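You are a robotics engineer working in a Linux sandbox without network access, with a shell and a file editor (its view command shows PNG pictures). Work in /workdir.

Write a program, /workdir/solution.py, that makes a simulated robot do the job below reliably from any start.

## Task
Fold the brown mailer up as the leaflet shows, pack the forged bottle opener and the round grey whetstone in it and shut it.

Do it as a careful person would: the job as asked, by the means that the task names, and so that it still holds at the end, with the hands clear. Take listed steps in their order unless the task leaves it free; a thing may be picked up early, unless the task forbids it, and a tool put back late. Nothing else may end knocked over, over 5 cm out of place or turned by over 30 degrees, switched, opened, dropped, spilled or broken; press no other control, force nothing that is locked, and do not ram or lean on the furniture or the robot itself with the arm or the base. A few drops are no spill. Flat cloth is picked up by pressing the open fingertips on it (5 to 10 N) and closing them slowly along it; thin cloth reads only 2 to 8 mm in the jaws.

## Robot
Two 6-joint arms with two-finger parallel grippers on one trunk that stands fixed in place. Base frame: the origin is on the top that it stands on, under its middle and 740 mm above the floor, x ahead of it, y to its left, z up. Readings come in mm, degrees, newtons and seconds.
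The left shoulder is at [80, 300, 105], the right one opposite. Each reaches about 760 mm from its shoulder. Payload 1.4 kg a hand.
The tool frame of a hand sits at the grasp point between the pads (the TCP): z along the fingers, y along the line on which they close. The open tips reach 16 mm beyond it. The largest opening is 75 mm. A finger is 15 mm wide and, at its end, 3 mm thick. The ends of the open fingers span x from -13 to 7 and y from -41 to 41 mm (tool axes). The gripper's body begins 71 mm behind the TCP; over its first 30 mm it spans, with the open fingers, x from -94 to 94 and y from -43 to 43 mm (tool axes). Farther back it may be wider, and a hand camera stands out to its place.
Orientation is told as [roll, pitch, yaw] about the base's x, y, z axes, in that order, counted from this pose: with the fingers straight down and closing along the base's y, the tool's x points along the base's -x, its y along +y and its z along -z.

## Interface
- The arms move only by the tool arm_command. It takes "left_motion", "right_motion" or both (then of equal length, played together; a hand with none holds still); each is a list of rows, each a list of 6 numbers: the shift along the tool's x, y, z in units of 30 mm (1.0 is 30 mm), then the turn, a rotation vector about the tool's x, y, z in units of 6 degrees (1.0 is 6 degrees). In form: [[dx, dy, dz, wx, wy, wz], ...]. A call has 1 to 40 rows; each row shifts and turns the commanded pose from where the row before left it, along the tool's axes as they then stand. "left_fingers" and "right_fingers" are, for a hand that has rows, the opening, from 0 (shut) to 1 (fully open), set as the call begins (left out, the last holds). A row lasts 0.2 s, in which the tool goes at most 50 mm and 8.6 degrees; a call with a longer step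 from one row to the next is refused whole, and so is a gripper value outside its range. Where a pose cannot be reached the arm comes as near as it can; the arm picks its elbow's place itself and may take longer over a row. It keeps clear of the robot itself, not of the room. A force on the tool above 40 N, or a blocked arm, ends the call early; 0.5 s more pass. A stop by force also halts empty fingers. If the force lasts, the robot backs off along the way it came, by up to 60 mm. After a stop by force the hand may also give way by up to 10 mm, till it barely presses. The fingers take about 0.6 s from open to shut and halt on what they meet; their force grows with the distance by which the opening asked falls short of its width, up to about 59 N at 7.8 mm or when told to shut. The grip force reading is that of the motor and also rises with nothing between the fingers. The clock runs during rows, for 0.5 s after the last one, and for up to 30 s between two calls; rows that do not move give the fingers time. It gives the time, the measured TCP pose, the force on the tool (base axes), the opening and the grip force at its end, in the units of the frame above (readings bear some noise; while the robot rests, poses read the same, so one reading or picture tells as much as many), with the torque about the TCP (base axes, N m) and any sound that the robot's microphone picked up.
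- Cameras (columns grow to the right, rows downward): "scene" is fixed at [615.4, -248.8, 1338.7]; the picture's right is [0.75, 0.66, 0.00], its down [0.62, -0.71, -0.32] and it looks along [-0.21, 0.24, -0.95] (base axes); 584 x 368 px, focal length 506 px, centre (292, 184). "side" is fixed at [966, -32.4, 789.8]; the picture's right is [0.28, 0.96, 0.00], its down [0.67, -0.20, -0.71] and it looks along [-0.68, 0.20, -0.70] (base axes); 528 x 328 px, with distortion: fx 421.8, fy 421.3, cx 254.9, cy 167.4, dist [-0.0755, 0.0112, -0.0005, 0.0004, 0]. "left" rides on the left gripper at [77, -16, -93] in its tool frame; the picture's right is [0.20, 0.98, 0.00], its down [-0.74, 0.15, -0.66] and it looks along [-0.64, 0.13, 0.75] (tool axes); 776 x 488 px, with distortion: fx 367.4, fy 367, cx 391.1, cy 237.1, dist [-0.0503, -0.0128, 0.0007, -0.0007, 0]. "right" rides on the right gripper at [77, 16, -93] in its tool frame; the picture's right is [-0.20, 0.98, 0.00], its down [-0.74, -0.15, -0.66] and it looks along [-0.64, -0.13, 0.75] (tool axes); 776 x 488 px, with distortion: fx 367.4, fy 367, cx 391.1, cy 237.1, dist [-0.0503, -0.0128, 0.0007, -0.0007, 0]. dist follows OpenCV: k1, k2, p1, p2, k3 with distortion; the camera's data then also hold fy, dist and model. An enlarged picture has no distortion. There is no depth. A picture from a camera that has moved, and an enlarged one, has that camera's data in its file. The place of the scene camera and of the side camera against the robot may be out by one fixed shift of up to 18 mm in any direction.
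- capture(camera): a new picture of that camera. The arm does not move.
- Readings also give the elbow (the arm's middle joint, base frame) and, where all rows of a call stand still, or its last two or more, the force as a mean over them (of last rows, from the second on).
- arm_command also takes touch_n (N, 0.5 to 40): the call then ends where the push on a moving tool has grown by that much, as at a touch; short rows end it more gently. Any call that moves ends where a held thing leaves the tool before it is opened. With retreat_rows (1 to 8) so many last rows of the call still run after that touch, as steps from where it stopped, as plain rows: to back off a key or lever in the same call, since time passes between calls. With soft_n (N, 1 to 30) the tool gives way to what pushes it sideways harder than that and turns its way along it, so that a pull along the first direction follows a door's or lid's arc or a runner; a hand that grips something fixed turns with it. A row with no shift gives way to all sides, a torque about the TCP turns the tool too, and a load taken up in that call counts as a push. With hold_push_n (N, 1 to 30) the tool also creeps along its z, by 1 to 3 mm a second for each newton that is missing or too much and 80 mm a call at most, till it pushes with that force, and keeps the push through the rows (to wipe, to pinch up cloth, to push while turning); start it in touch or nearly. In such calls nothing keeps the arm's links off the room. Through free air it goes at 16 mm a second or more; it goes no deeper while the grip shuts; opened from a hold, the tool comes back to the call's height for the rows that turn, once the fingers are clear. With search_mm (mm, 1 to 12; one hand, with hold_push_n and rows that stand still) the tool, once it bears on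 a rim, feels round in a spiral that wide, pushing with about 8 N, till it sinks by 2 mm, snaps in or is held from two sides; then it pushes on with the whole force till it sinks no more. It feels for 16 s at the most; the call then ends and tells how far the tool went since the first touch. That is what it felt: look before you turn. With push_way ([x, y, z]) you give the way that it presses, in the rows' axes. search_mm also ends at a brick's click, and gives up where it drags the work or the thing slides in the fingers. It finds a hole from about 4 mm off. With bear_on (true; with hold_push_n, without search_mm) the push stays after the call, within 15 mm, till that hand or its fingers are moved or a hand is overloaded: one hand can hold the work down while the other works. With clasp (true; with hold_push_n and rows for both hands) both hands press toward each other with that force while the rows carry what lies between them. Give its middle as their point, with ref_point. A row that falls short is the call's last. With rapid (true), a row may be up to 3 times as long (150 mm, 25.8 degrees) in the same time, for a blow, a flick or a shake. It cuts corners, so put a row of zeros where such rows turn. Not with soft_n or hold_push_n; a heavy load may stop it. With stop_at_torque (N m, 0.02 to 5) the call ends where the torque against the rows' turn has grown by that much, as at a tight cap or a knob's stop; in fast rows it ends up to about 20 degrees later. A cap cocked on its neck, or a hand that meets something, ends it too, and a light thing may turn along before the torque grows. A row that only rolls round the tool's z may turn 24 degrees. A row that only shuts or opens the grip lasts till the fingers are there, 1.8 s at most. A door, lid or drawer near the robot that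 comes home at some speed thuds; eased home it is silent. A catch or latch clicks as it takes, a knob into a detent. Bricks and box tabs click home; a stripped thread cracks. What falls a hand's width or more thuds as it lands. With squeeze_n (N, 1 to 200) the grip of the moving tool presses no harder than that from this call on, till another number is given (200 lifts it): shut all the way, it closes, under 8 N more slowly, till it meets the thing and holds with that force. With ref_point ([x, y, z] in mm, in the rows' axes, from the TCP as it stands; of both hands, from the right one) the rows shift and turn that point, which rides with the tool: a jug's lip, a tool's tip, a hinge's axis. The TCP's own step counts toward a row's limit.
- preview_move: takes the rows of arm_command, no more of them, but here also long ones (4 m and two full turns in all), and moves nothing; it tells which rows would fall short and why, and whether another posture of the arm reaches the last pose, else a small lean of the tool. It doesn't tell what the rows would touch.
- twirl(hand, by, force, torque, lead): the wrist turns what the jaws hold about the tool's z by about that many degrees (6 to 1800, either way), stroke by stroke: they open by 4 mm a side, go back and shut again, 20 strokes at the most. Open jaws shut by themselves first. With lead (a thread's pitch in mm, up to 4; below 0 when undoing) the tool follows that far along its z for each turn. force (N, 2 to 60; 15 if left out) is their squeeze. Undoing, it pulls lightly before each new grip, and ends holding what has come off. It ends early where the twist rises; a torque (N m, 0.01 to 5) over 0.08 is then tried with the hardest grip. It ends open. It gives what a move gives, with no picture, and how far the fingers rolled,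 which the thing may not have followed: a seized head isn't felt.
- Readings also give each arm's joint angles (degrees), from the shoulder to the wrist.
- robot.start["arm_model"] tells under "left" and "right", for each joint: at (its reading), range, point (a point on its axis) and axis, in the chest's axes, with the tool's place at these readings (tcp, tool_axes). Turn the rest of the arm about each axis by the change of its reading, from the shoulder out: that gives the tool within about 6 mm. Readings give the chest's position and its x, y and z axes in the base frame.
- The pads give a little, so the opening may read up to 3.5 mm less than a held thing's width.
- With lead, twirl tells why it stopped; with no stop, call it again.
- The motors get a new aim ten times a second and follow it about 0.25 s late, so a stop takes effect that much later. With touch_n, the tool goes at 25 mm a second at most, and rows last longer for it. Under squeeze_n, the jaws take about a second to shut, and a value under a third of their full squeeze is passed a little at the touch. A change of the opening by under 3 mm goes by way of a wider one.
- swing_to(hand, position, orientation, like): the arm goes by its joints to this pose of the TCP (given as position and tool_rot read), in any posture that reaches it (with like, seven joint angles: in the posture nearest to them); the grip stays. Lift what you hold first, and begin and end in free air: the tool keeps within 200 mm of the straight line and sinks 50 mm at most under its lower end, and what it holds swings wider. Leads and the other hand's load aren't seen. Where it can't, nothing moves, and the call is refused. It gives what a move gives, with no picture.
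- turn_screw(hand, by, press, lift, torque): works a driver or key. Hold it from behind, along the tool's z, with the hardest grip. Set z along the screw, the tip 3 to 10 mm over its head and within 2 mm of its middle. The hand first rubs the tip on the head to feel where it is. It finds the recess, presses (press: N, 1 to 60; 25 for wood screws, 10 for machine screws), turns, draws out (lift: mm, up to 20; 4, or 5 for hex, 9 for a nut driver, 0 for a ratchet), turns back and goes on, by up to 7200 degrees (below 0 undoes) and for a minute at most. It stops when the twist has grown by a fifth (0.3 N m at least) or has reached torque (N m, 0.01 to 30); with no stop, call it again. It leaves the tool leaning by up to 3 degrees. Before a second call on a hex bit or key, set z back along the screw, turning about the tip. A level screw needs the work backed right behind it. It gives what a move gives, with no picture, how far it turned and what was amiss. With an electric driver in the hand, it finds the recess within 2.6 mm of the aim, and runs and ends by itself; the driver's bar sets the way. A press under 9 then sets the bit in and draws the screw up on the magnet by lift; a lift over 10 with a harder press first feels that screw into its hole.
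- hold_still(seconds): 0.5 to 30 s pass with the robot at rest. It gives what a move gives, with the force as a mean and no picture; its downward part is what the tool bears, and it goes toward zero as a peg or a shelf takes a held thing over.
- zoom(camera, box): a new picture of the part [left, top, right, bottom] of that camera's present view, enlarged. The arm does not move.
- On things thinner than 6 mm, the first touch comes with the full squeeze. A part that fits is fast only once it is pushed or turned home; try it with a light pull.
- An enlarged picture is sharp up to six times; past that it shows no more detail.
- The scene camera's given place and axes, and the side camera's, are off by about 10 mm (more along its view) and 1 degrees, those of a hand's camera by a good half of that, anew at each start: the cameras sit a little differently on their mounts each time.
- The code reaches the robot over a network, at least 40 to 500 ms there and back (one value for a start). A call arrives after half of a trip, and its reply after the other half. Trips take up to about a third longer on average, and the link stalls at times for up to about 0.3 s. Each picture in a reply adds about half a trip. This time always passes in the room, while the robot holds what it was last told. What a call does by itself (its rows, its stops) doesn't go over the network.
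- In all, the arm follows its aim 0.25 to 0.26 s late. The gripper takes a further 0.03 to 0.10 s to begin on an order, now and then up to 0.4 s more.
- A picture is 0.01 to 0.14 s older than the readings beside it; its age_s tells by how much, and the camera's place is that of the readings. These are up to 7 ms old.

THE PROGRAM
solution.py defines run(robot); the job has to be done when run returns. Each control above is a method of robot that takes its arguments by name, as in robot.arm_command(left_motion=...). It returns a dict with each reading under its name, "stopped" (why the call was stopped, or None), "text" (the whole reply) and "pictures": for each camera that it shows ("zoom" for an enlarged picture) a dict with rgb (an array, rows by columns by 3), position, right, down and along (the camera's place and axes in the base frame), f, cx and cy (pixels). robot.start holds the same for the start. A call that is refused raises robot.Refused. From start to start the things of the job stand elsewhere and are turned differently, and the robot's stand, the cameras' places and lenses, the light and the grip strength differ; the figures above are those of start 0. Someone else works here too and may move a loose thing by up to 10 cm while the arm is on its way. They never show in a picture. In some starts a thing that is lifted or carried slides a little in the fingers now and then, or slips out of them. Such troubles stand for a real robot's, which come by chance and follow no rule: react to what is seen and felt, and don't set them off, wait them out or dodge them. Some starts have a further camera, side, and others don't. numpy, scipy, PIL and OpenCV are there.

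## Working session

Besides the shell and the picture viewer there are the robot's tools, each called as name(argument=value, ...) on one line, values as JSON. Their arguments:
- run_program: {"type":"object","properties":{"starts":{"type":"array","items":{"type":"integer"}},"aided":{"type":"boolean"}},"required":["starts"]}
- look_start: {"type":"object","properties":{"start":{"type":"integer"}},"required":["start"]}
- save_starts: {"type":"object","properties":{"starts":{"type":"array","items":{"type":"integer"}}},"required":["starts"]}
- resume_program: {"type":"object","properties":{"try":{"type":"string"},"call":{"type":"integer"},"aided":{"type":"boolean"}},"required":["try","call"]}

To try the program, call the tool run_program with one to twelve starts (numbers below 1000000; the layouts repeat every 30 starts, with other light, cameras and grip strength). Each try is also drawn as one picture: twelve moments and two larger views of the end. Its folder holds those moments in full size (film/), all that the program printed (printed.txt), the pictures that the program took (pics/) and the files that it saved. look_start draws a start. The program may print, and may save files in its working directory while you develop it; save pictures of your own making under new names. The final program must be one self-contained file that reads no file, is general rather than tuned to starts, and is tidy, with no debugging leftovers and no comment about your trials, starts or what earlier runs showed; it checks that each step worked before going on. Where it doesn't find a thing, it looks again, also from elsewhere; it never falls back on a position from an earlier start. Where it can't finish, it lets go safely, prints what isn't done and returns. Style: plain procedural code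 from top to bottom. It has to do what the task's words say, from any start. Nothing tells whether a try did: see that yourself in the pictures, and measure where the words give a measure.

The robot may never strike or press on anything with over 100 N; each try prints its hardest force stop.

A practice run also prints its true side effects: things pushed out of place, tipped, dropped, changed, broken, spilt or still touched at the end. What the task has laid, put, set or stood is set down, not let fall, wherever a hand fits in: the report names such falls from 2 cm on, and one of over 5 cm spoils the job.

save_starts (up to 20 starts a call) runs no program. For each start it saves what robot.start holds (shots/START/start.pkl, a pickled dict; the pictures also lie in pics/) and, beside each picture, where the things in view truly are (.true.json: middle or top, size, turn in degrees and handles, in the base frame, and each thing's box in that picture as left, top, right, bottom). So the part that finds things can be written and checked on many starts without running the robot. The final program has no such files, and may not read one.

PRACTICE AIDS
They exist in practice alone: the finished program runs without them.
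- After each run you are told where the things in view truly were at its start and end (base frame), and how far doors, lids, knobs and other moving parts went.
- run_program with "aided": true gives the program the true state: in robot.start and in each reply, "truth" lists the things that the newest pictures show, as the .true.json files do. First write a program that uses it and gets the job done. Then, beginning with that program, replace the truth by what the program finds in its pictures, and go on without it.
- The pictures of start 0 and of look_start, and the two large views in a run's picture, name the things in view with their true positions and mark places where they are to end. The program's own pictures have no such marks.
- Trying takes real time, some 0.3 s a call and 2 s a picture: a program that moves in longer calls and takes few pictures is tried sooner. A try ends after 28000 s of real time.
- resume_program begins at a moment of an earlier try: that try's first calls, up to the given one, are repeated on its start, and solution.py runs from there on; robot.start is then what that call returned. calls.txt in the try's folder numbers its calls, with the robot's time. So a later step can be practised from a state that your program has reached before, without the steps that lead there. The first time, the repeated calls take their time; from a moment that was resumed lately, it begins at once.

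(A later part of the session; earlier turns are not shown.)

```bash
cd /workdir; cat dev/carry.py
```

```text
# For each thing: the jaws' opening round it, the widths at which they hold it, and half its length.
JAWS = {OPENER: (40, 11, 25), STONE: (75, 48, 59)}
EXTENT = {OPENER: 67, STONE: 28}


def foot(hand):
    return np.array([60.0, 300 * SIDE[hand]])


def bearing(way):
    return np.degrees(np.arctan2(way[1], way[0]))


def heading_to(degrees):
    return np.array([np.cos(np.radians(degrees)), np.sin(np.radians(degrees))])


def from_box(x, y):
    centre, frame = box_frame()
    return (centre + frame @ [x, y, 0])[:2]


def on_table(stance, up=0.0, push=0.0):
    """The waypoint of a stance: the fingertips' x, y, z in the base frame, the heading toward which the hand leans
    and has its camera, that lean, and its lean aside."""
    x, y, z, heading, tilt, side = stance
    toward = spin(UP, heading - state["belief"][2]) @ X
    return pose(to_box([x, y, z + up]), spin(toward, side) @ leaning(toward, tilt, toward), push=-push * UP)


def across(hand, start, end):
    """Waypoints from one stance to another that keep clear of the arm's own foot."""
    ends = np.array([start, end], float)
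    ends[:, :2] -= foot(hand)
    ends[:, 3] = [wrapped(stance[3] - bearing(-stance[:2])) for stance in ends]
    least, way = np.linalg.norm(ends[:, :2], axis=1).min(), []
    for t in np.linspace(0, 1, 7)[1:]:
        stance = ends[0] + t * (ends[1] - ends[0])
        stance[3] += bearing(-stance[:2])
        stance[:2] = foot(hand) + stance[:2] * max(1, min(least + 150 * min(t, 1 - t), 260) / np.linalg.norm(stance[:2]))
        way.append(on_table(stance))
    return way


def leaflet_room(places):
    """How far places are from the leaflet's stand."""
    x, y, yaw = state["leaflet"]
    local = (places - [x, y]) @ spin(UP, yaw)[:2, :2]
    return np.linalg.norm(np.maximum(np.abs(local - [0, 96]) - [210, 96], 0), axis=-1)


def body_room(hand, waypoint):
    """Roughly how far a hand keeps from the robot's post and feet and from the leaflet."""
    place, axes = forward(hand, solve(hand, waypoint)[0])
    corners = [[x, y, z] for x, half, z in ((0, 25, 16), (-50, 35, -35), (-94, 43, -80), (104, 25, -105), (-44, 35, -190)) for y in (-half, half)]
    points = place + corners @ axes.T
    post = np.linalg.norm(points[:, :2] - [10, 0], axis=1) - np.where(points[:, 2] < 70, 62, 30)
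    feet = [np.linalg.norm(np.maximum(np.abs(points[:, :2] - foot(h)) - [0, 45] * (points[:, 2:] < 50), 0), axis=1) - 75 for h in SIDE]
    return min(post.min(), np.min(feet), leaflet_room(points[:, :2]).min() - 15)


def way_is_clear(hand, waypoints):
    """Asks the robot whether the arm gets through these waypoints without meeting itself."""
    goals = [solve(hand, waypoint) for waypoint in waypoints]
    if min(room for _, _, room in goals) < 1:
        return False
    rows, (p, r), q = [], state["aim"][hand], state["goal"][hand]
    for goal, _, _ in goals:
        count = min(int(np.abs(goal - q).max() / 8) + 1, 40 // len(goals))
        for t in np.arange(1, count + 1) / count:
            p1, r1 = forward(hand, q + t * (goal - q))
            rows.append([float(v) for v in np.r_[r.T @ (p1 - p) / 30, turn_of(r.T @ r1) / 6]])
            p, r = p1, r1
        q = goal
    return "fall short" not in call("preview_move", **{hand + "_motion": rows})["text"]


def lookouts():
    """Pictures of the table from ever more places; the arms move only when one more is asked for."""
    yield from map(picture, state["shift"])
    swing({hand: [ALOFT] for hand in SIDE}, dict.fromkeys(SIDE, 75))
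    for hand in SIDE:
        for turn, roll in ((0, 105), (35, 105), (35, -105), (0, -105)):
            swing({hand: [np.add(ALOFT, [turn, 0, 0, 12, 0, roll])]})
            pictures = [picture(hand)] + [picture("scene")] * (turn > 0 and roll > 0)
            swing({hand: [ALOFT]})
            yield from pictures


def search(name, pictures=()):
    """Looks for a thing all over the table, but not in the tray nor where a closer look has shown that it isn't."""
    best = None, 0.5
    for pic in chain(pictures, lookouts()):
        pic = {**pic, "mask": pic["mask"].copy()}
        for place in state["not at"][name]:
            (u, v), depth = project(pic, [*place[:2], 8])
            if depth > 100:
                cv2.circle(pic["mask"], (int(u), int(v)), int(40 * pic["f"] / depth), 1, -1)
        tray, depth = project(pic, [[*from_box(x, y), z] for x, y, z in product((-110, 110), (-65, 65), (0, 110))])
        if state["locked"] and depth.min() > 30:
            cv2.fillConvexPoly(pic["mask"], cv2.convexHull(np.clip(tray, -3000, 3000).astype(np.int32)), 1)
        best = max(best, find_thing(name, pic, np.array([300.0, 0]), 720, 4.0), key=lambda match: match[1])
        print("   search", name, best)
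        if best[1] > 0.64:
            break
    if best[0] is None:
        raise Stuck("the %s is nowhere to be seen" % name)
    state["things"][name] = best[0]


def grasps(name, hand):
    """Ways to take a thing, the best first: hand, shift along the opener, turn against the thing, lean and lean aside."""
    x, y, yaw = state["things"][name]
    home, rated = bearing(foot(hand) - [x, y]) - yaw, []
    if name == STONE:
        ways = [(0, home + turn, 0) for turn in (0, -25, 25, -50, 50, -80, 80)]
    else:
        ways = product((8, -15, -35), (0, 180), (0, -10, 10, -20, 20, -30, 30))
    for (shift, turn, side), tilt in product(ways, (25, 17, 32, 8, 37, 42, 46, -4)):
        grasp = hand, shift, turn, tilt, side
        stations = [on_table(stance_for(state["things"][name], grasp), up) for up in (0, 25)]
        room = min(solve(hand, waypoint)[2] for waypoint in stations)
        if room > 2:
            cost = abs(tilt - 25) + 1.5 * abs(side) + abs(shift - 8) / 2 + abs(wrapped(turn - home)) / 20
            rated.append((cost - 2 * min(room, 10) - 1.5 * min(body_room(hand, stations[0]), 30), grasp))
    return [grasp for _, grasp in sorted(rated)]


def effort(name, hand):
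    """How ill a hand is suited to take a thing: far from it, with an unknown camera, or after missing."""
    distance = np.linalg.norm(foot(hand) - state["things"][name][:2])
    return distance / 100 + 40 * (hand not in state["calibrated"]) + 20 * state["misses"][hand]


def stance_for(thing, grasp):
    """The stance of a grasp on a thing that lies at (x, y, yaw)."""
    _, shift, turn, tilt, side = grasp
    place = thing[:2] + heading_to(thing[2]) * shift - heading_to(thing[2] + turn) * 4
    return np.r_[place, max(2, tilt - 37), thing[2] + turn, tilt, side]


def overlook(name, hand, stance, share):
    """A stance above another, drawn back by that share of what brings the whole thing into the camera's view."""
    heading = heading_to(stance[3])
    back = share * (EXTENT[name] - 26 + (state["things"][name][:2] - stance[:2]) @ heading)
    above = np.r_[stance[:2] + back * heading, 50, stance[3], min(stance[4], 17), stance[5]]
    for _ in range(30):
        if solve(hand, on_table(above))[2] > 4:
            return above
        above[:2] += 8 * unit(foot(hand) - above[:2])
    return stance + [0, 0, 23, 0, 0, 0]


def descent(stance, margin=0):
    """The way down to a stance, or one that is that much nearer to the robot's post."""
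    stance = np.r_[stance[:2] + margin * unit([10, 0] - stance[:2]), stance[2:]]
    return [on_table(stance, 20), on_table(stance)]


def gate(hand, z=96):
    """The stance beside the folded tray through which a hand comes and goes."""
    s = -SIDE[hand]
    return np.r_[from_box(230 * s, 48), z, state["belief"][2] + 90 - 100 * s, 22, 0]


def aside(s):
    """Where the hand on side s leaves the tray to the other."""
    return pose([255 * s, 15, 125], posed(s, 22, -4, 20))


def take(name, hands, tray):
    """Looks at a thing from near by, grips it and lifts it a little. Gives the grasp and the stance, or None."""
    for hand in hands:
        if tray:
            travel({hand: [on_table(gate(hand))]})
        grip(hand, JAWS[name][0] + 8, rest=0)
        for grasp, share in product(grasps(name, hand)[:25], (1, 0.5, 0)):
            stance = stance_for(state["things"][name], grasp)
            above = overlook(name, hand, stance, share)
            way = across(hand, gate(hand), above) if tray else [on_table(above)]
            if way_is_clear(hand, way + descent(stance, 6)):
                break
        else:
            continue
        print("   grasp", name, grasp, share)
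        travel({hand: way})
        expected = state["things"].pop(name)
        found, score = find_thing(name, picture(hand), expected[:2], 150, 2.0)
        print("   near", found, score, expected)
        if score < 0.45:
            state["not at"][name].append(expected)
        else:
            if name == STONE:
                found[2] = expected[2]
            elif score < 0.65 and abs(wrapped(found[2] - expected[2])) > 160:
                found[2] += 180
            state["things"][name] = found
            stance = stance_for(found, grasp)
            if np.linalg.norm(found[:2] - expected[:2]) < 55 and abs(wrapped(found[2] - expected[2])) < 25 and way_is_clear(hand, descent(stance, 4)):
                move(hand, descent(stance), JAWS[name][0], step=10)
                grip(hand, 0)
                if JAWS[name][1] < width(hand) < JAWS[name][2]:
                    state["carrying"] = name, hand
                    late = (from_box(*hand_pose(hand)[0][:2]) - stance[:2]) @ heading_to(found[2]) * (name == OPENER)
                    move(hand, [on_table(stance, 25)], step=10); say("lifted %.0f" % late, hand)
                    return (hand, grasp[1] + late, *grasp[2:]), stance + [0, 0, 25, 0, 0, 0]
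                state["misses"][hand] += 1
                grip(hand, JAWS[name][0])
                move(hand, [on_table(stance, 25), on_table(above)])
        travel({hand: way[-2::-1] + [on_table(gate(hand))]}) if tray else swing({hand: [ALOFT]})
        return None
    raise Stuck("the %s is out of reach" % name)


def set_down(name, hand, stance, up):
    """Lowers the thing in the hand till it rests, lets go and lifts the hand that far."""
    if width(hand) < JAWS[name][1]:
        raise Stuck("the %s slipped out of the fingers" % name)
    move(hand, [on_table(stance, 10), on_table(stance), on_table(stance, 0, 2)], step=9); say("down", hand)
    state["carrying"], state["things"][name][:2] = None, stance[:2]
    move(hand, [on_table(stance, 1)], width(hand) + 9, rest=2)
    move(hand, [on_table(stance, up)], step=15)


def ground_map(pictures):
    """Places on a grid, and how far each is from the table's edge and from whatever stands on the table."""
    cell, centre = 10.0, np.array([300.0, 0])
    seen = ground = 0
    for pic in pictures:
        colour, valid = from_above(pic, centre, 800, cell, 0)
        light, warmth = ground_of(colour, valid)
        seen = seen + valid.astype(np.float32)
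        ground = ground + (valid & (warmth > -0.05) & (warmth < 0.4) & (np.abs(light) < 0.4) & (colour[..., 1] > -0.05)).astype(np.float32)
    share = sum(weight * cv2.GaussianBlur(ground, (0, 0), blur) for weight, blur in ((1, 2), (0.05, 8)))
    share /= sum(weight * cv2.GaussianBlur(seen, (0, 0), blur) for weight, blur in ((1, 2), (0.05, 8))) + 0.002
    steps = np.arange(-800, 801, cell)
    grid = centre + np.stack(np.meshgrid(steps, steps), -1)
    free = share > 0.62
    for place in [[10, 0], *map(foot, SIDE), *state["things"].values(), state["belief"]]:
        free |= np.linalg.norm(grid - place[:2], axis=-1) < 65
    free |= leaflet_room(grid) < 40
    room = cv2.distanceTransform(free.astype(np.uint8), cv2.DIST_L2, 5) * cell
    labels = cv2.connectedComponents((room > 45).astype(np.uint8))[1]
    return grid, room * (labels == labels.flat[np.linalg.norm(grid - state["belief"][:2], axis=-1).argmin()])


def card_room(places):
    """How far places are from where the flat mailer lies, slides and turns."""
    start, end = state["belief"][:3], spot_for(state["belief"][2])
    rim = EDGES[1][::6] @ spin(UP, start[2])[:2, :2].T
    room = np.linalg.norm(places - TURNING_SPOT, axis=-1) - 250
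    for t in np.linspace(0, 1, 6):
        room = np.minimum(room, cKDTree(rim + start[:2] + t * (end - start)[:2]).query(places)[0])
    return room


def in_the_way(name):
    x, y, yaw = state["things"][name]
    return card_room(np.array([x, y]) + np.outer([-1, 0, 1], heading_to(yaw)) * (EXTENT[name] - 28)).min() < -5


def parking(name, hand, grid, room):
    """Places for a thing that is in the way, the best first, and the room that the best leaves. Where this hand
    has none, they are places at which the other hand can take the thing over."""
    def distance(place):
        return np.linalg.norm(grid - place[:2], axis=-1)

    other = state["things"][STONE if name == OPENER else OPENER]
    reach = distance(foot(hand))
    room = np.min([room - 70, distance(other) - 110, leaflet_room(grid) - 90, (reach - 200) / 2, 580 - reach, grid[..., 0] - 100], 0)
    clear = np.min([room, card_room(grid) - EXTENT[name], grid[..., 1] * SIDE[hand] - 80], 0)
    if clear.max() > -15:
        merit = np.minimum(clear, 45) - distance(state["things"][name]) / 40
    else:
        merit = np.min([room, 520 - distance(foot(hand) * [1, -1]), grid[..., 0] - 160], 0).clip(None, 15) - distance(state["things"][name]) / 10
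    return [grid.reshape(-1, 2)[i] for i in np.argsort(-merit, None)[:40:4]], clear.max()


def park(name):
    """Moves a thing out of the mailer's way."""
    places = {hand: parking(name, hand, *state["ground"]) for hand in SIDE}
    taken = take(name, sorted(SIDE, key=lambda hand: effort(name, hand) - np.clip(places[hand][1], -20, 15)), False)
    if taken:
        grasp, start = taken
        hand = grasp[0]
        for place, turn in ((place, turn) for place in places[hand][0] for turn in (0, 40, -40, 80, -80)):
            thing = np.r_[place, bearing(foot(hand if places[hand][1] > -15 else HAND[SIDE[hand]]) - place) + turn - grasp[2]]
            end = stance_for(thing, grasp)
            way = across(hand, start, end + [0, 0, 30, 0, 0, 0])
            if min(body_room(hand, waypoint) for waypoint in way[2:]) > 10 and way_is_clear(hand, way + [on_table(end)]):
                print("   park", thing, places[hand][1])
                state["things"][name] = thing
                move(hand, way, step=25)
                break
        else:
            end = start - [0, 0, 25, 0, 0, 0]
        set_down(name, hand, end, 35)
        swing({hand: [ALOFT]})


def survey():
    """Finds the flat mailer, the leaflet and the two things, and maps the table."""
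    first = {camera: picture(camera) for camera in state["shift"]}
    rise()
    best = None, 0.15
    for pic in chain(first.values(), lookouts()):
        best = max(best, find_mailer(pic, np.array([300.0, 0]), 520, range(0, 360, 5)), key=lambda match: match[1])
        print("   blank", best)
        if best[1] > 0.55:
            break
    if best[0] is None:
        raise Stuck("the mailer is nowhere to be seen")
    state["belief"][:3] = best[0]
    for hand, _ in best_spots():
        for point in good_spots(hand)[:3]:
            if hand not in state["calibrated"] and elbow_room(hand, point) > (0 if state["calibrated"] else -60):
                hover({hand: point})
                swing({hand: [ALOFT]})
    pictures = []
    for camera, shift in state["shift"].items():
        now = picture(camera)
        found, score = find_mailer(now, state["belief"][:2], 70, state["belief"][2] + np.arange(-4, 5, 2))
        error = np.r_[state["belief"][:2] - found[:2], 0] if score > 0.3 else np.zeros(3)
        shift += error
        pictures += [{**pic, "position": now["position"] + error} for pic in (now, first[camera])]
    found, score = max(map(find_leaflet, pictures), key=lambda match: match[1])
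    state["leaflet"] = found if score > 0.5 else np.array([9e3, 0, 0])
    print("   leaflet", found, score, state["shift"])
    for name in JAWS:
        search(name, pictures)
    state["ground"] = ground_map(pictures)


def clear_away(name):
    """Sets a thing aside if it lies where the mailer is to be slid and folded."""
    for _ in range(6):
        if name not in state["things"]:
            search(name)
        if not in_the_way(name):
            return
        park(name)
    raise Stuck("the %s is still in the way" % name)


def tray_room(hand, stance, opening):
    """How far a hand keeps from the open tray's walls and lid."""
    place, axes = on_table(stance)[:2]
    fingers = [np.linspace(part[:-1], part[1:], 4) for part in (finger_points(opening, side) for side in (-1, 1))]
    body = [[x, y, -71] for x in (-94, -40, 10) for y in (-43, 43)] + [[x, y - 16 * SIDE[hand], -86] for x in (70, 81, 92, 104) for y in (-17, 0, 17)]
    x, y, z = (place + (np.r_[np.reshape(fingers, (-1, 3)), body] - TIP) @ axes.T).T
    walls = np.maximum(np.abs(np.maximum(np.abs(x) - 95, np.abs(y) - 55)) - 5, z - 62)
    q = solve(hand, on_table(stance))[0]
    link = box_frame()[1].T @ about(2, -SIDE[hand] * np.radians(q[0])) @ about(1, np.radians(q[1:4].sum()))
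    motor = place - axes @ (TOOL + TIP) - 95 * link[:, 0]
    return min(walls.min(), np.min(53 + 0.06 * z - y), 20 + 0.06 * motor[2] - motor[1])


def stances_in_tray(name, grasp):
    """Ways to lay a thing in the tray, the best first. The opener lies askew along the front wall, the stone behind its tail."""
    hand, shift, turn, tilt, side = grasp
    if name == OPENER:
        state["ring side"] = ring = -SIDE[hand] * (-1 if turn else 1)
        spots = [(ring * x, y, 90 - ring * (90 - skew)) for x, y, skew in ((8, -14, 11), (8, -11, 13), (8, -7, 16), (8, -6, 11))]
    else:
        spots = [(-state["ring side"] * x, y, -90 - turn) for x, y in ((42, 16), (38, 12), (31, 8))]
    rated = []
    for rank, (x, y, yaw) in enumerate(spots):
        for lean, aside in product((5, 10, 15, 20, 25, 30), (-16, -8, 0, 8, 16)):
            stance = stance_for(np.r_[from_box(x, y), state["belief"][2] + yaw], (hand, shift, turn, lean, aside))
            stance[2] = CARD + max(2, tilt - 37) + np.radians(abs(lean - tilt)) * (EXTENT[name] - 10) * 0.7
            if min(solve(hand, on_table(stance, up))[2] for up in (0, 96 - stance[2])) > 2:
                room = tray_room(hand, stance, width(hand) + 9)
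                rated.append((4 * rank + abs(lean - tilt) + abs(aside - side) - 4 * min(room, 5), room, *stance))
    print("   tray", np.array(sorted(rated)[:2]))
    return [np.array(row[2:]) for row in sorted(rated)]


def carry_in(name, grasp, start):
    """Carries a thing low over the table, lifts it over the side wall and lays it in the tray."""
    hand, s = grasp[0], -SIDE[grasp[0]]
    low = np.r_[gate(hand, start[2] + 5)[:4], min(grasp[3], 30), 0]
    move(hand, across(hand, start, low) + [on_table(gate(hand))], step=25); say("gate", hand)
    doubt(3, 1.5)
    look(hand, {"back": 3, "front": 3})
    for end in stances_in_tray(name, grasp)[:12]:
        height = 96 + 1.5 * max(abs(lean - grasp[3]) for lean in (end[4], gate(hand)[4])) * EXTENT[name] / 67
        over = np.r_[end[:2] - 14 * box_frame()[1][:2, 1] * (name == STONE), height, end[3:]]
        side = np.r_[from_box(130 * s, -18), height, over[3] + wrapped(gate(hand)[3] - over[3]) / 4, over[4:]]
        way = [on_table(stance) for stance in (gate(hand, height), side, over)]
        if way_is_clear(hand, way + [on_table(end)]):
            break
    else:
        raise Stuck("the %s cannot be brought into the tray" % name)
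    move(hand, way, step=18); say("over", hand); shot("over")
    end[:2] += np.clip(over[:2] - from_box(*hand_pose(hand)[0][:2]), -10, 10) * 0.7
    move(hand, [on_table(end, 45)], step=15); say("in", hand)
    set_down(name, hand, end, 45); shot("down")
    move(hand, way[::-1], step=25)
    travel({hand: [aside(s)]})
    before = state["belief"][:2].copy()
    doubt(3, 1.5)
    see(hand, {"back": 3, "lid": 3})
    if np.linalg.norm(state["belief"][:2] - before) > 20:
        raise Stuck("the tray was pushed aside")


def pack(name):
    travel({HAND[s]: [aside(s)] for s in HAND})
    for _ in range(6):
        if name not in state["things"]:
            search(name)
        place = state["things"][name][:2]
        if np.all(np.abs(to_box([*place, 0])[:2]) < [80, 45]):
            return
        taken = take(name, sorted(SIDE, key=lambda hand: effort(name, hand)), True)
        if taken:
            carry_in(name, *taken)
    raise Stuck("the %s could not be picked up" % name)
```

```bash
cd /workdir; cat dev/job.py
```

```text
# The mailer's place (x, y, yaw) while it is flat and once its walls are up, and where its middle stays while it is turned.
BENCH, STAND = np.array([230.0, 4, -90]), np.array([252.0, 4, -90])
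TURNING_SPOT, MIDDLE = np.array([236.0, 4]), np.array([0, 40.0, 0])
ALOFT = [0, -5, 62, 70, 90, 0]
HAND = {1: "right", -1: "left"}
TAG = {1: "+", -1: "-"}
X, Y = np.array([1.0, 0, 0]), np.array([0, 1.0, 0])


def to_box(point):
    centre, frame = box_frame()
    return frame.T @ (np.array(point, float) - centre)


def hand_goal(hand):
    """Where the fingertips were last sent, in the box's frame."""
    place, axes = forward(hand, state["goal"][hand] + offsets(hand))
    return to_box(place + axes @ TIP)


def wrapped(degrees):
    return (degrees + 180) % 360 - 180


def leaning(toward, tilt, camera):
    """Tool axes with the hand leaning that way from upright, and its camera on the given side."""
    return spin(np.cross(UP, toward), tilt) @ pointing(-UP, camera)


def posed(s, out, back, camera):
    """Tool axes of the hand on side s, leaning outward and toward the lid; its camera is outward (0) or in front (90)."""
    lean = np.array([s * out, back, 1e-9])
    return leaning(lean * [1, 1, 0] + 1e-9 * X, np.hypot(out, back), spin(UP, -s * camera) @ X * s)


def facing(hand, place, tilt=12, roll=60):
    """Tool axes at a place for a hand that leans toward its own shoulder, its camera rolled aside."""
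    back = unit((to_box([60, 300 * SIDE[hand], 0]) - place) * [1, 1, 0])
    return leaning(back, tilt, spin(UP, roll * SIDE[hand]) @ back)


def both(waypoints, step=20, turn=6, **options):
    """Moves several hands at once along straight lines."""
    play({hand: trace(hand, way, step, turn) for hand, way in waypoints.items()}, **options)


def grip(hand, opening, squeeze=200, rest=2):
    play({hand: []}, {hand: opening}, rest, squeeze_n=squeeze)


def lift(*hands, by=40):
    """Takes the strain out of the arms where they stand, then lifts the hands."""
    ways = {}
    for hand in hands:
        place, axes = hand_pose(hand)
        ways[hand] = [pose(place, axes, push=(0, 0, -4))] if state["extra"][hand].any() else []
        ways[hand] += [pose(place + 4 * UP, axes), pose(place + by * UP, axes)]
    both(ways, step=12)


def bear_down(spots, force):
    """Sets fingertips on the card: {hand: (place, axes)}."""
    both({hand: [pose(place + 12 * UP, axes)] for hand, (place, axes) in spots.items()})
    both({hand: [pose(place - UP, axes), pose(place - UP, axes, push=-force * UP)] for hand, (place, axes) in spots.items()}, step=5)


def rise():
    """Takes both hands straight up, above all that stands on the table, and ahead of their shoulders."""
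    ways = {}
    for hand in SIDE:
        place, axes = hand_pose(hand)
        back = facing(hand, place, 0, 0)[:, 0]
        stations = [(z, spin(np.cross(UP, back), tilt) @ axes) for z, tilt in ((140, 8), (220, 24), (320, 44))]
        ways[hand] = [pose([*place[:2], z], leaned) for z, leaned in stations if place[2] < 200]
    both(ways, step=30)
    swing({hand: [ALOFT] for hand in SIDE})


def on_card(point, margin=14):
    ring = point[:2] + margin * np.array([(np.cos(a), np.sin(a)) for a in np.arange(12) * np.pi / 6] + [(0, 0)])
    return np.any([inside(name, ring, 0.1) for name in NAMES], 0).all()


def slide(grips, goal):
    """Slides the flat mailer toward (x, y, yaw) under one fingertip or two: {hand: point of the card}."""
    force, creep = 8.0, 1.2
    bear_down({hand: (p, facing(hand, p)) for hand, p in grips.items()}, force)
    middle, angle = np.mean(list(grips.values()), 0), wrapped(goal[2] - state["belief"][2])
    shift = to_box([*goal[:2], 0] + spin(UP, goal[2]) @ middle) - middle
    count = int(max(np.linalg.norm(shift) / 14, abs(angle) / 4)) + 2
    ways = {}
    for hand, p in grips.items():
        path = [middle + t * shift + spin(UP, t * angle) @ (p - middle) - UP for t in np.linspace(0, creep, count + 1)]
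        ways[hand] = [pose(b, facing(hand, b), push=force * (0.5 * unit(b - a + 1e-6) - UP)) for a, b in zip(path, path[1:])]
    both(ways, step=50, turn=30)
    lift(*grips)
    state["belief"][:3] = goal
    find_flat(grips)


def find_flat(hands):
    """Finds the flat mailer again near where it was thought to be, under these hands."""
    expected = state["belief"][:3].copy()
    for camera in ["scene", *hands]:
        found, _ = find_mailer(picture(camera), expected, 130, expected[2] + np.arange(-40, 41, 2))
        if found is not None:
            state["belief"][:3] = found
            doubt(12, 3)
            if any(look(hand, reaches=WIDE, share=0.55) for hand in hands):
                if camera == "scene":
                    state["shift"][camera][:2] += state["belief"][:2] - found[:2]
                return
    raise Stuck("the mailer is not where it was expected")


def hover(grips):
    """Brings hands over points of the flat card, looks, and shuts the fingers."""
    known = {hand: hand in state["calibrated"] for hand in grips}
    travel({hand: [pose(p + 45 * UP, facing(hand, p))] for hand, p in grips.items()}, {hand: 0 if known[hand] else 75 for hand in grips})
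    state["calibrated"] |= {hand for hand in grips if not known[hand] and find_mount(hand)}
    if not any([look(hand, reaches=WIDE, share=0.55) for hand in grips]):
        find_flat(grips)
    if not all(known.values()):
        play({hand: [] for hand in grips}, {hand: 0 for hand in grips}, 2)


def spot_for(yaw):
    """The mailer's place when its middle is on the turning spot."""
    return np.r_[TURNING_SPOT - (spin(UP, yaw) @ MIDDLE)[:2], yaw]


def elbow_room(hand, point):
    """How freely a hand works at a point: neither too near the robot nor too far from it."""
    reach = np.linalg.norm(to_box([60, 300 * SIDE[hand], 0]) - point)
    return min(reach - 200, 520 - reach, np.linalg.norm(to_box([10, 0, 0]) - point) - 160, 60)


def good_spots(hand):
    """Points of the flat card at which a hand works freely, the best first. While its camera is unknown,
    its open fingertips should be seen against the card there."""
    def merit(point):
        axes = facing(hand, point)
        eye = point + 45 * UP + axes @ ([77, -16 * SIDE[hand], -93] - TIP)
        sights = [point + 45 * UP + side * 39 * axes[:, 1] - eye for side in (-1, 1)]
        backed = hand in state["calibrated"] or all(on_card(eye - sight * eye[2] / sight[2], 20) for sight in sights)
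        return elbow_room(hand, point) - np.linalg.norm(point - MIDDLE) / 4 + 45 * backed

    points = [np.array([x, y, CARD]) for x in (-75, 0, 75) for y in (-85, -20, 40, 90, 160)]
    return sorted(points, key=merit, reverse=True)


def best_spots():
    """Each hand with its best point of the flat card, the freer hand first."""
    return sorted(((hand, good_spots(hand)[0]) for hand in SIDE), key=lambda spot: np.linalg.norm(spot[1] - MIDDLE) / 4 - elbow_room(*spot))


def place_mailer():
    """Slides the flat mailer in front of the robot and turns its lid away from it."""
    for _ in range(12):
        miss = BENCH - state["belief"][:3]
        miss[2] = wrapped(miss[2])
        goal = spot_for(state["belief"][2])
        if np.linalg.norm(miss[:2]) < 14 and abs(miss[2]) < 4:
            return
        if np.linalg.norm(goal[:2] - state["belief"][:2]) > (35 if abs(miss[2]) > 20 else 65):
            hand, point = best_spots()[0]
            grips = {hand: point}
            swing({other: [ALOFT] for other in SIDE if other != hand})
        elif abs(miss[2]) > 20:
            stroke = miss[2] / np.ceil((abs(miss[2]) - 8) / 55)
            across = spin(UP, 90 - 0.58 * stroke - state["belief"][2]) @ X * 125
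            middles = sorted((np.array([x, y, CARD]) for x in range(-40, 41, 5) for y in range(-10, 81, 5)), key=lambda p: np.linalg.norm(p - MIDDLE))
            middle = next(p for p in middles if on_card(p + across) and on_card(p - across))
            grips, goal = {"left": middle + across, "right": middle - across}, spot_for(state["belief"][2] + stroke)
        else:
            grips, goal = {HAND[s]: np.array([128.0 * s, 35, CARD]) for s in HAND}, BENCH
        hover(grips)
        slide(grips, goal)
        say("slid")
    raise Stuck("the mailer would not slide into place")


def fold(name):
    return state["folds"].get(name, 0.0)


def on_panel(name, folds, x, y, off=0.0):
    """The point that lies that far off a panel's outer face, and the panel's axes, at these folds."""
    turns, shifts = panel_frames({**state["folds"], **folds})
    i = NAMES.index(name)
    return turns[i] @ [x, y, -off] + shifts[i], turns[i]


def prise():
    """Lifts the front wall off the table: one finger pins the base, the other holds the wall's edge by friction."""
    hand, flat, length, peak = "right", leaning(X, 12, X), 58.6, 58
    side, inset, level, skew = np.sign(flat[1, 1]), 12.0, CARD, 0.0

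    def rolled(roll, opening, back=0, force=0):
        axes = spin(-X, roll + skew) @ flat
        return pose([45, inset - 52.5, level - 1] - back * axes[:, 2], axes, TIP + side * opening / 2 * Y, -force * UP)

    def edge(angle):
        run, rise = inset + length * np.cos(np.radians(angle)), length * np.sin(np.radians(angle))
        return np.hypot(run, rise), np.degrees(np.arctan2(rise, run))

    def touched(roll, finger):
        move(hand, [rolled(roll, 75, 3), rolled(roll, 75), rolled(roll, 75, 0, 10)], step=5, turn=3, rest=1)
        return hand_pose(hand, TIP + finger * side * 38.5 * Y)[0][2]

    if fold("front") >= 19:
        return
    swing({"left": [ALOFT]})
    travel({hand: [rolled(-2, 75, 70), rolled(-2, 75, 25)]}, {hand: 75})
    see(hand, {"front": 8})
    for attempt in range(6):
        angle = max(fold("front"), 0)
        if angle >= 19:
            say("prised", hand)
            return
        inset = np.sqrt(70.5 ** 2 - (length * np.sin(np.radians(angle))) ** 2) - length * np.cos(np.radians(angle))
        (span, slope), (end_span, end_slope) = edge(angle), edge(peak)
        start = max(slope - 10, -2.5 - 0.5 * (attempt % 2))
        end, narrow = start + end_slope - slope, np.cos(np.radians(slope - start))
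        move(hand, [rolled(start, 75, 25), rolled(start, 75, 8)], step=10)
        see(hand, {"front": 8})
        if angle < 3:
            table, card = touched(-8, -1), touched(4, 1)
            level, skew = card, np.degrees((table - card + CARD) / 77)
            print("   touched", round(table, 1), round(card, 1), round(skew, 1))
            move(hand, [rolled(start, 75, 4)])
        move(hand, [rolled(start, 75), rolled(start, 75, 0, 13)], step=5)
        say("  landed %.1f" % start, hand)
        move(hand, [rolled(start, span * narrow, 0, 13)], 45, rest=7, squeeze_n=11)
        say("  pinched %.1f" % (span * narrow), hand)
        move(hand, [rolled(start, span * narrow, 0, 22)], 45, rest=1, squeeze_n=15)
        say("  pinched %.1f" % (span * narrow), hand)
        move(hand, [rolled(start + k * (end - start), (span + k * k * (end_span - span)) * narrow, 0, 22) for k in (0.25, 0.5, 0.75, 1)], turn=2.5, rest=5)
        say("  rolled %.1f" % (end_span * narrow), hand)
        move(hand, [rolled(end, 75, 0, 15)], 75, rest=1, squeeze_n=200)
        move(hand, [rolled(end, 75, -1, 3), rolled(end - 10, 75, 25)], step=10)
        doubt(2, 1)
        state["folds"]["front"] = max(fold("front"), 14)
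        see(hand, {"front": 12})
    if fold("front") < 15:
        raise Stuck("the front wall would not come off the table")
```

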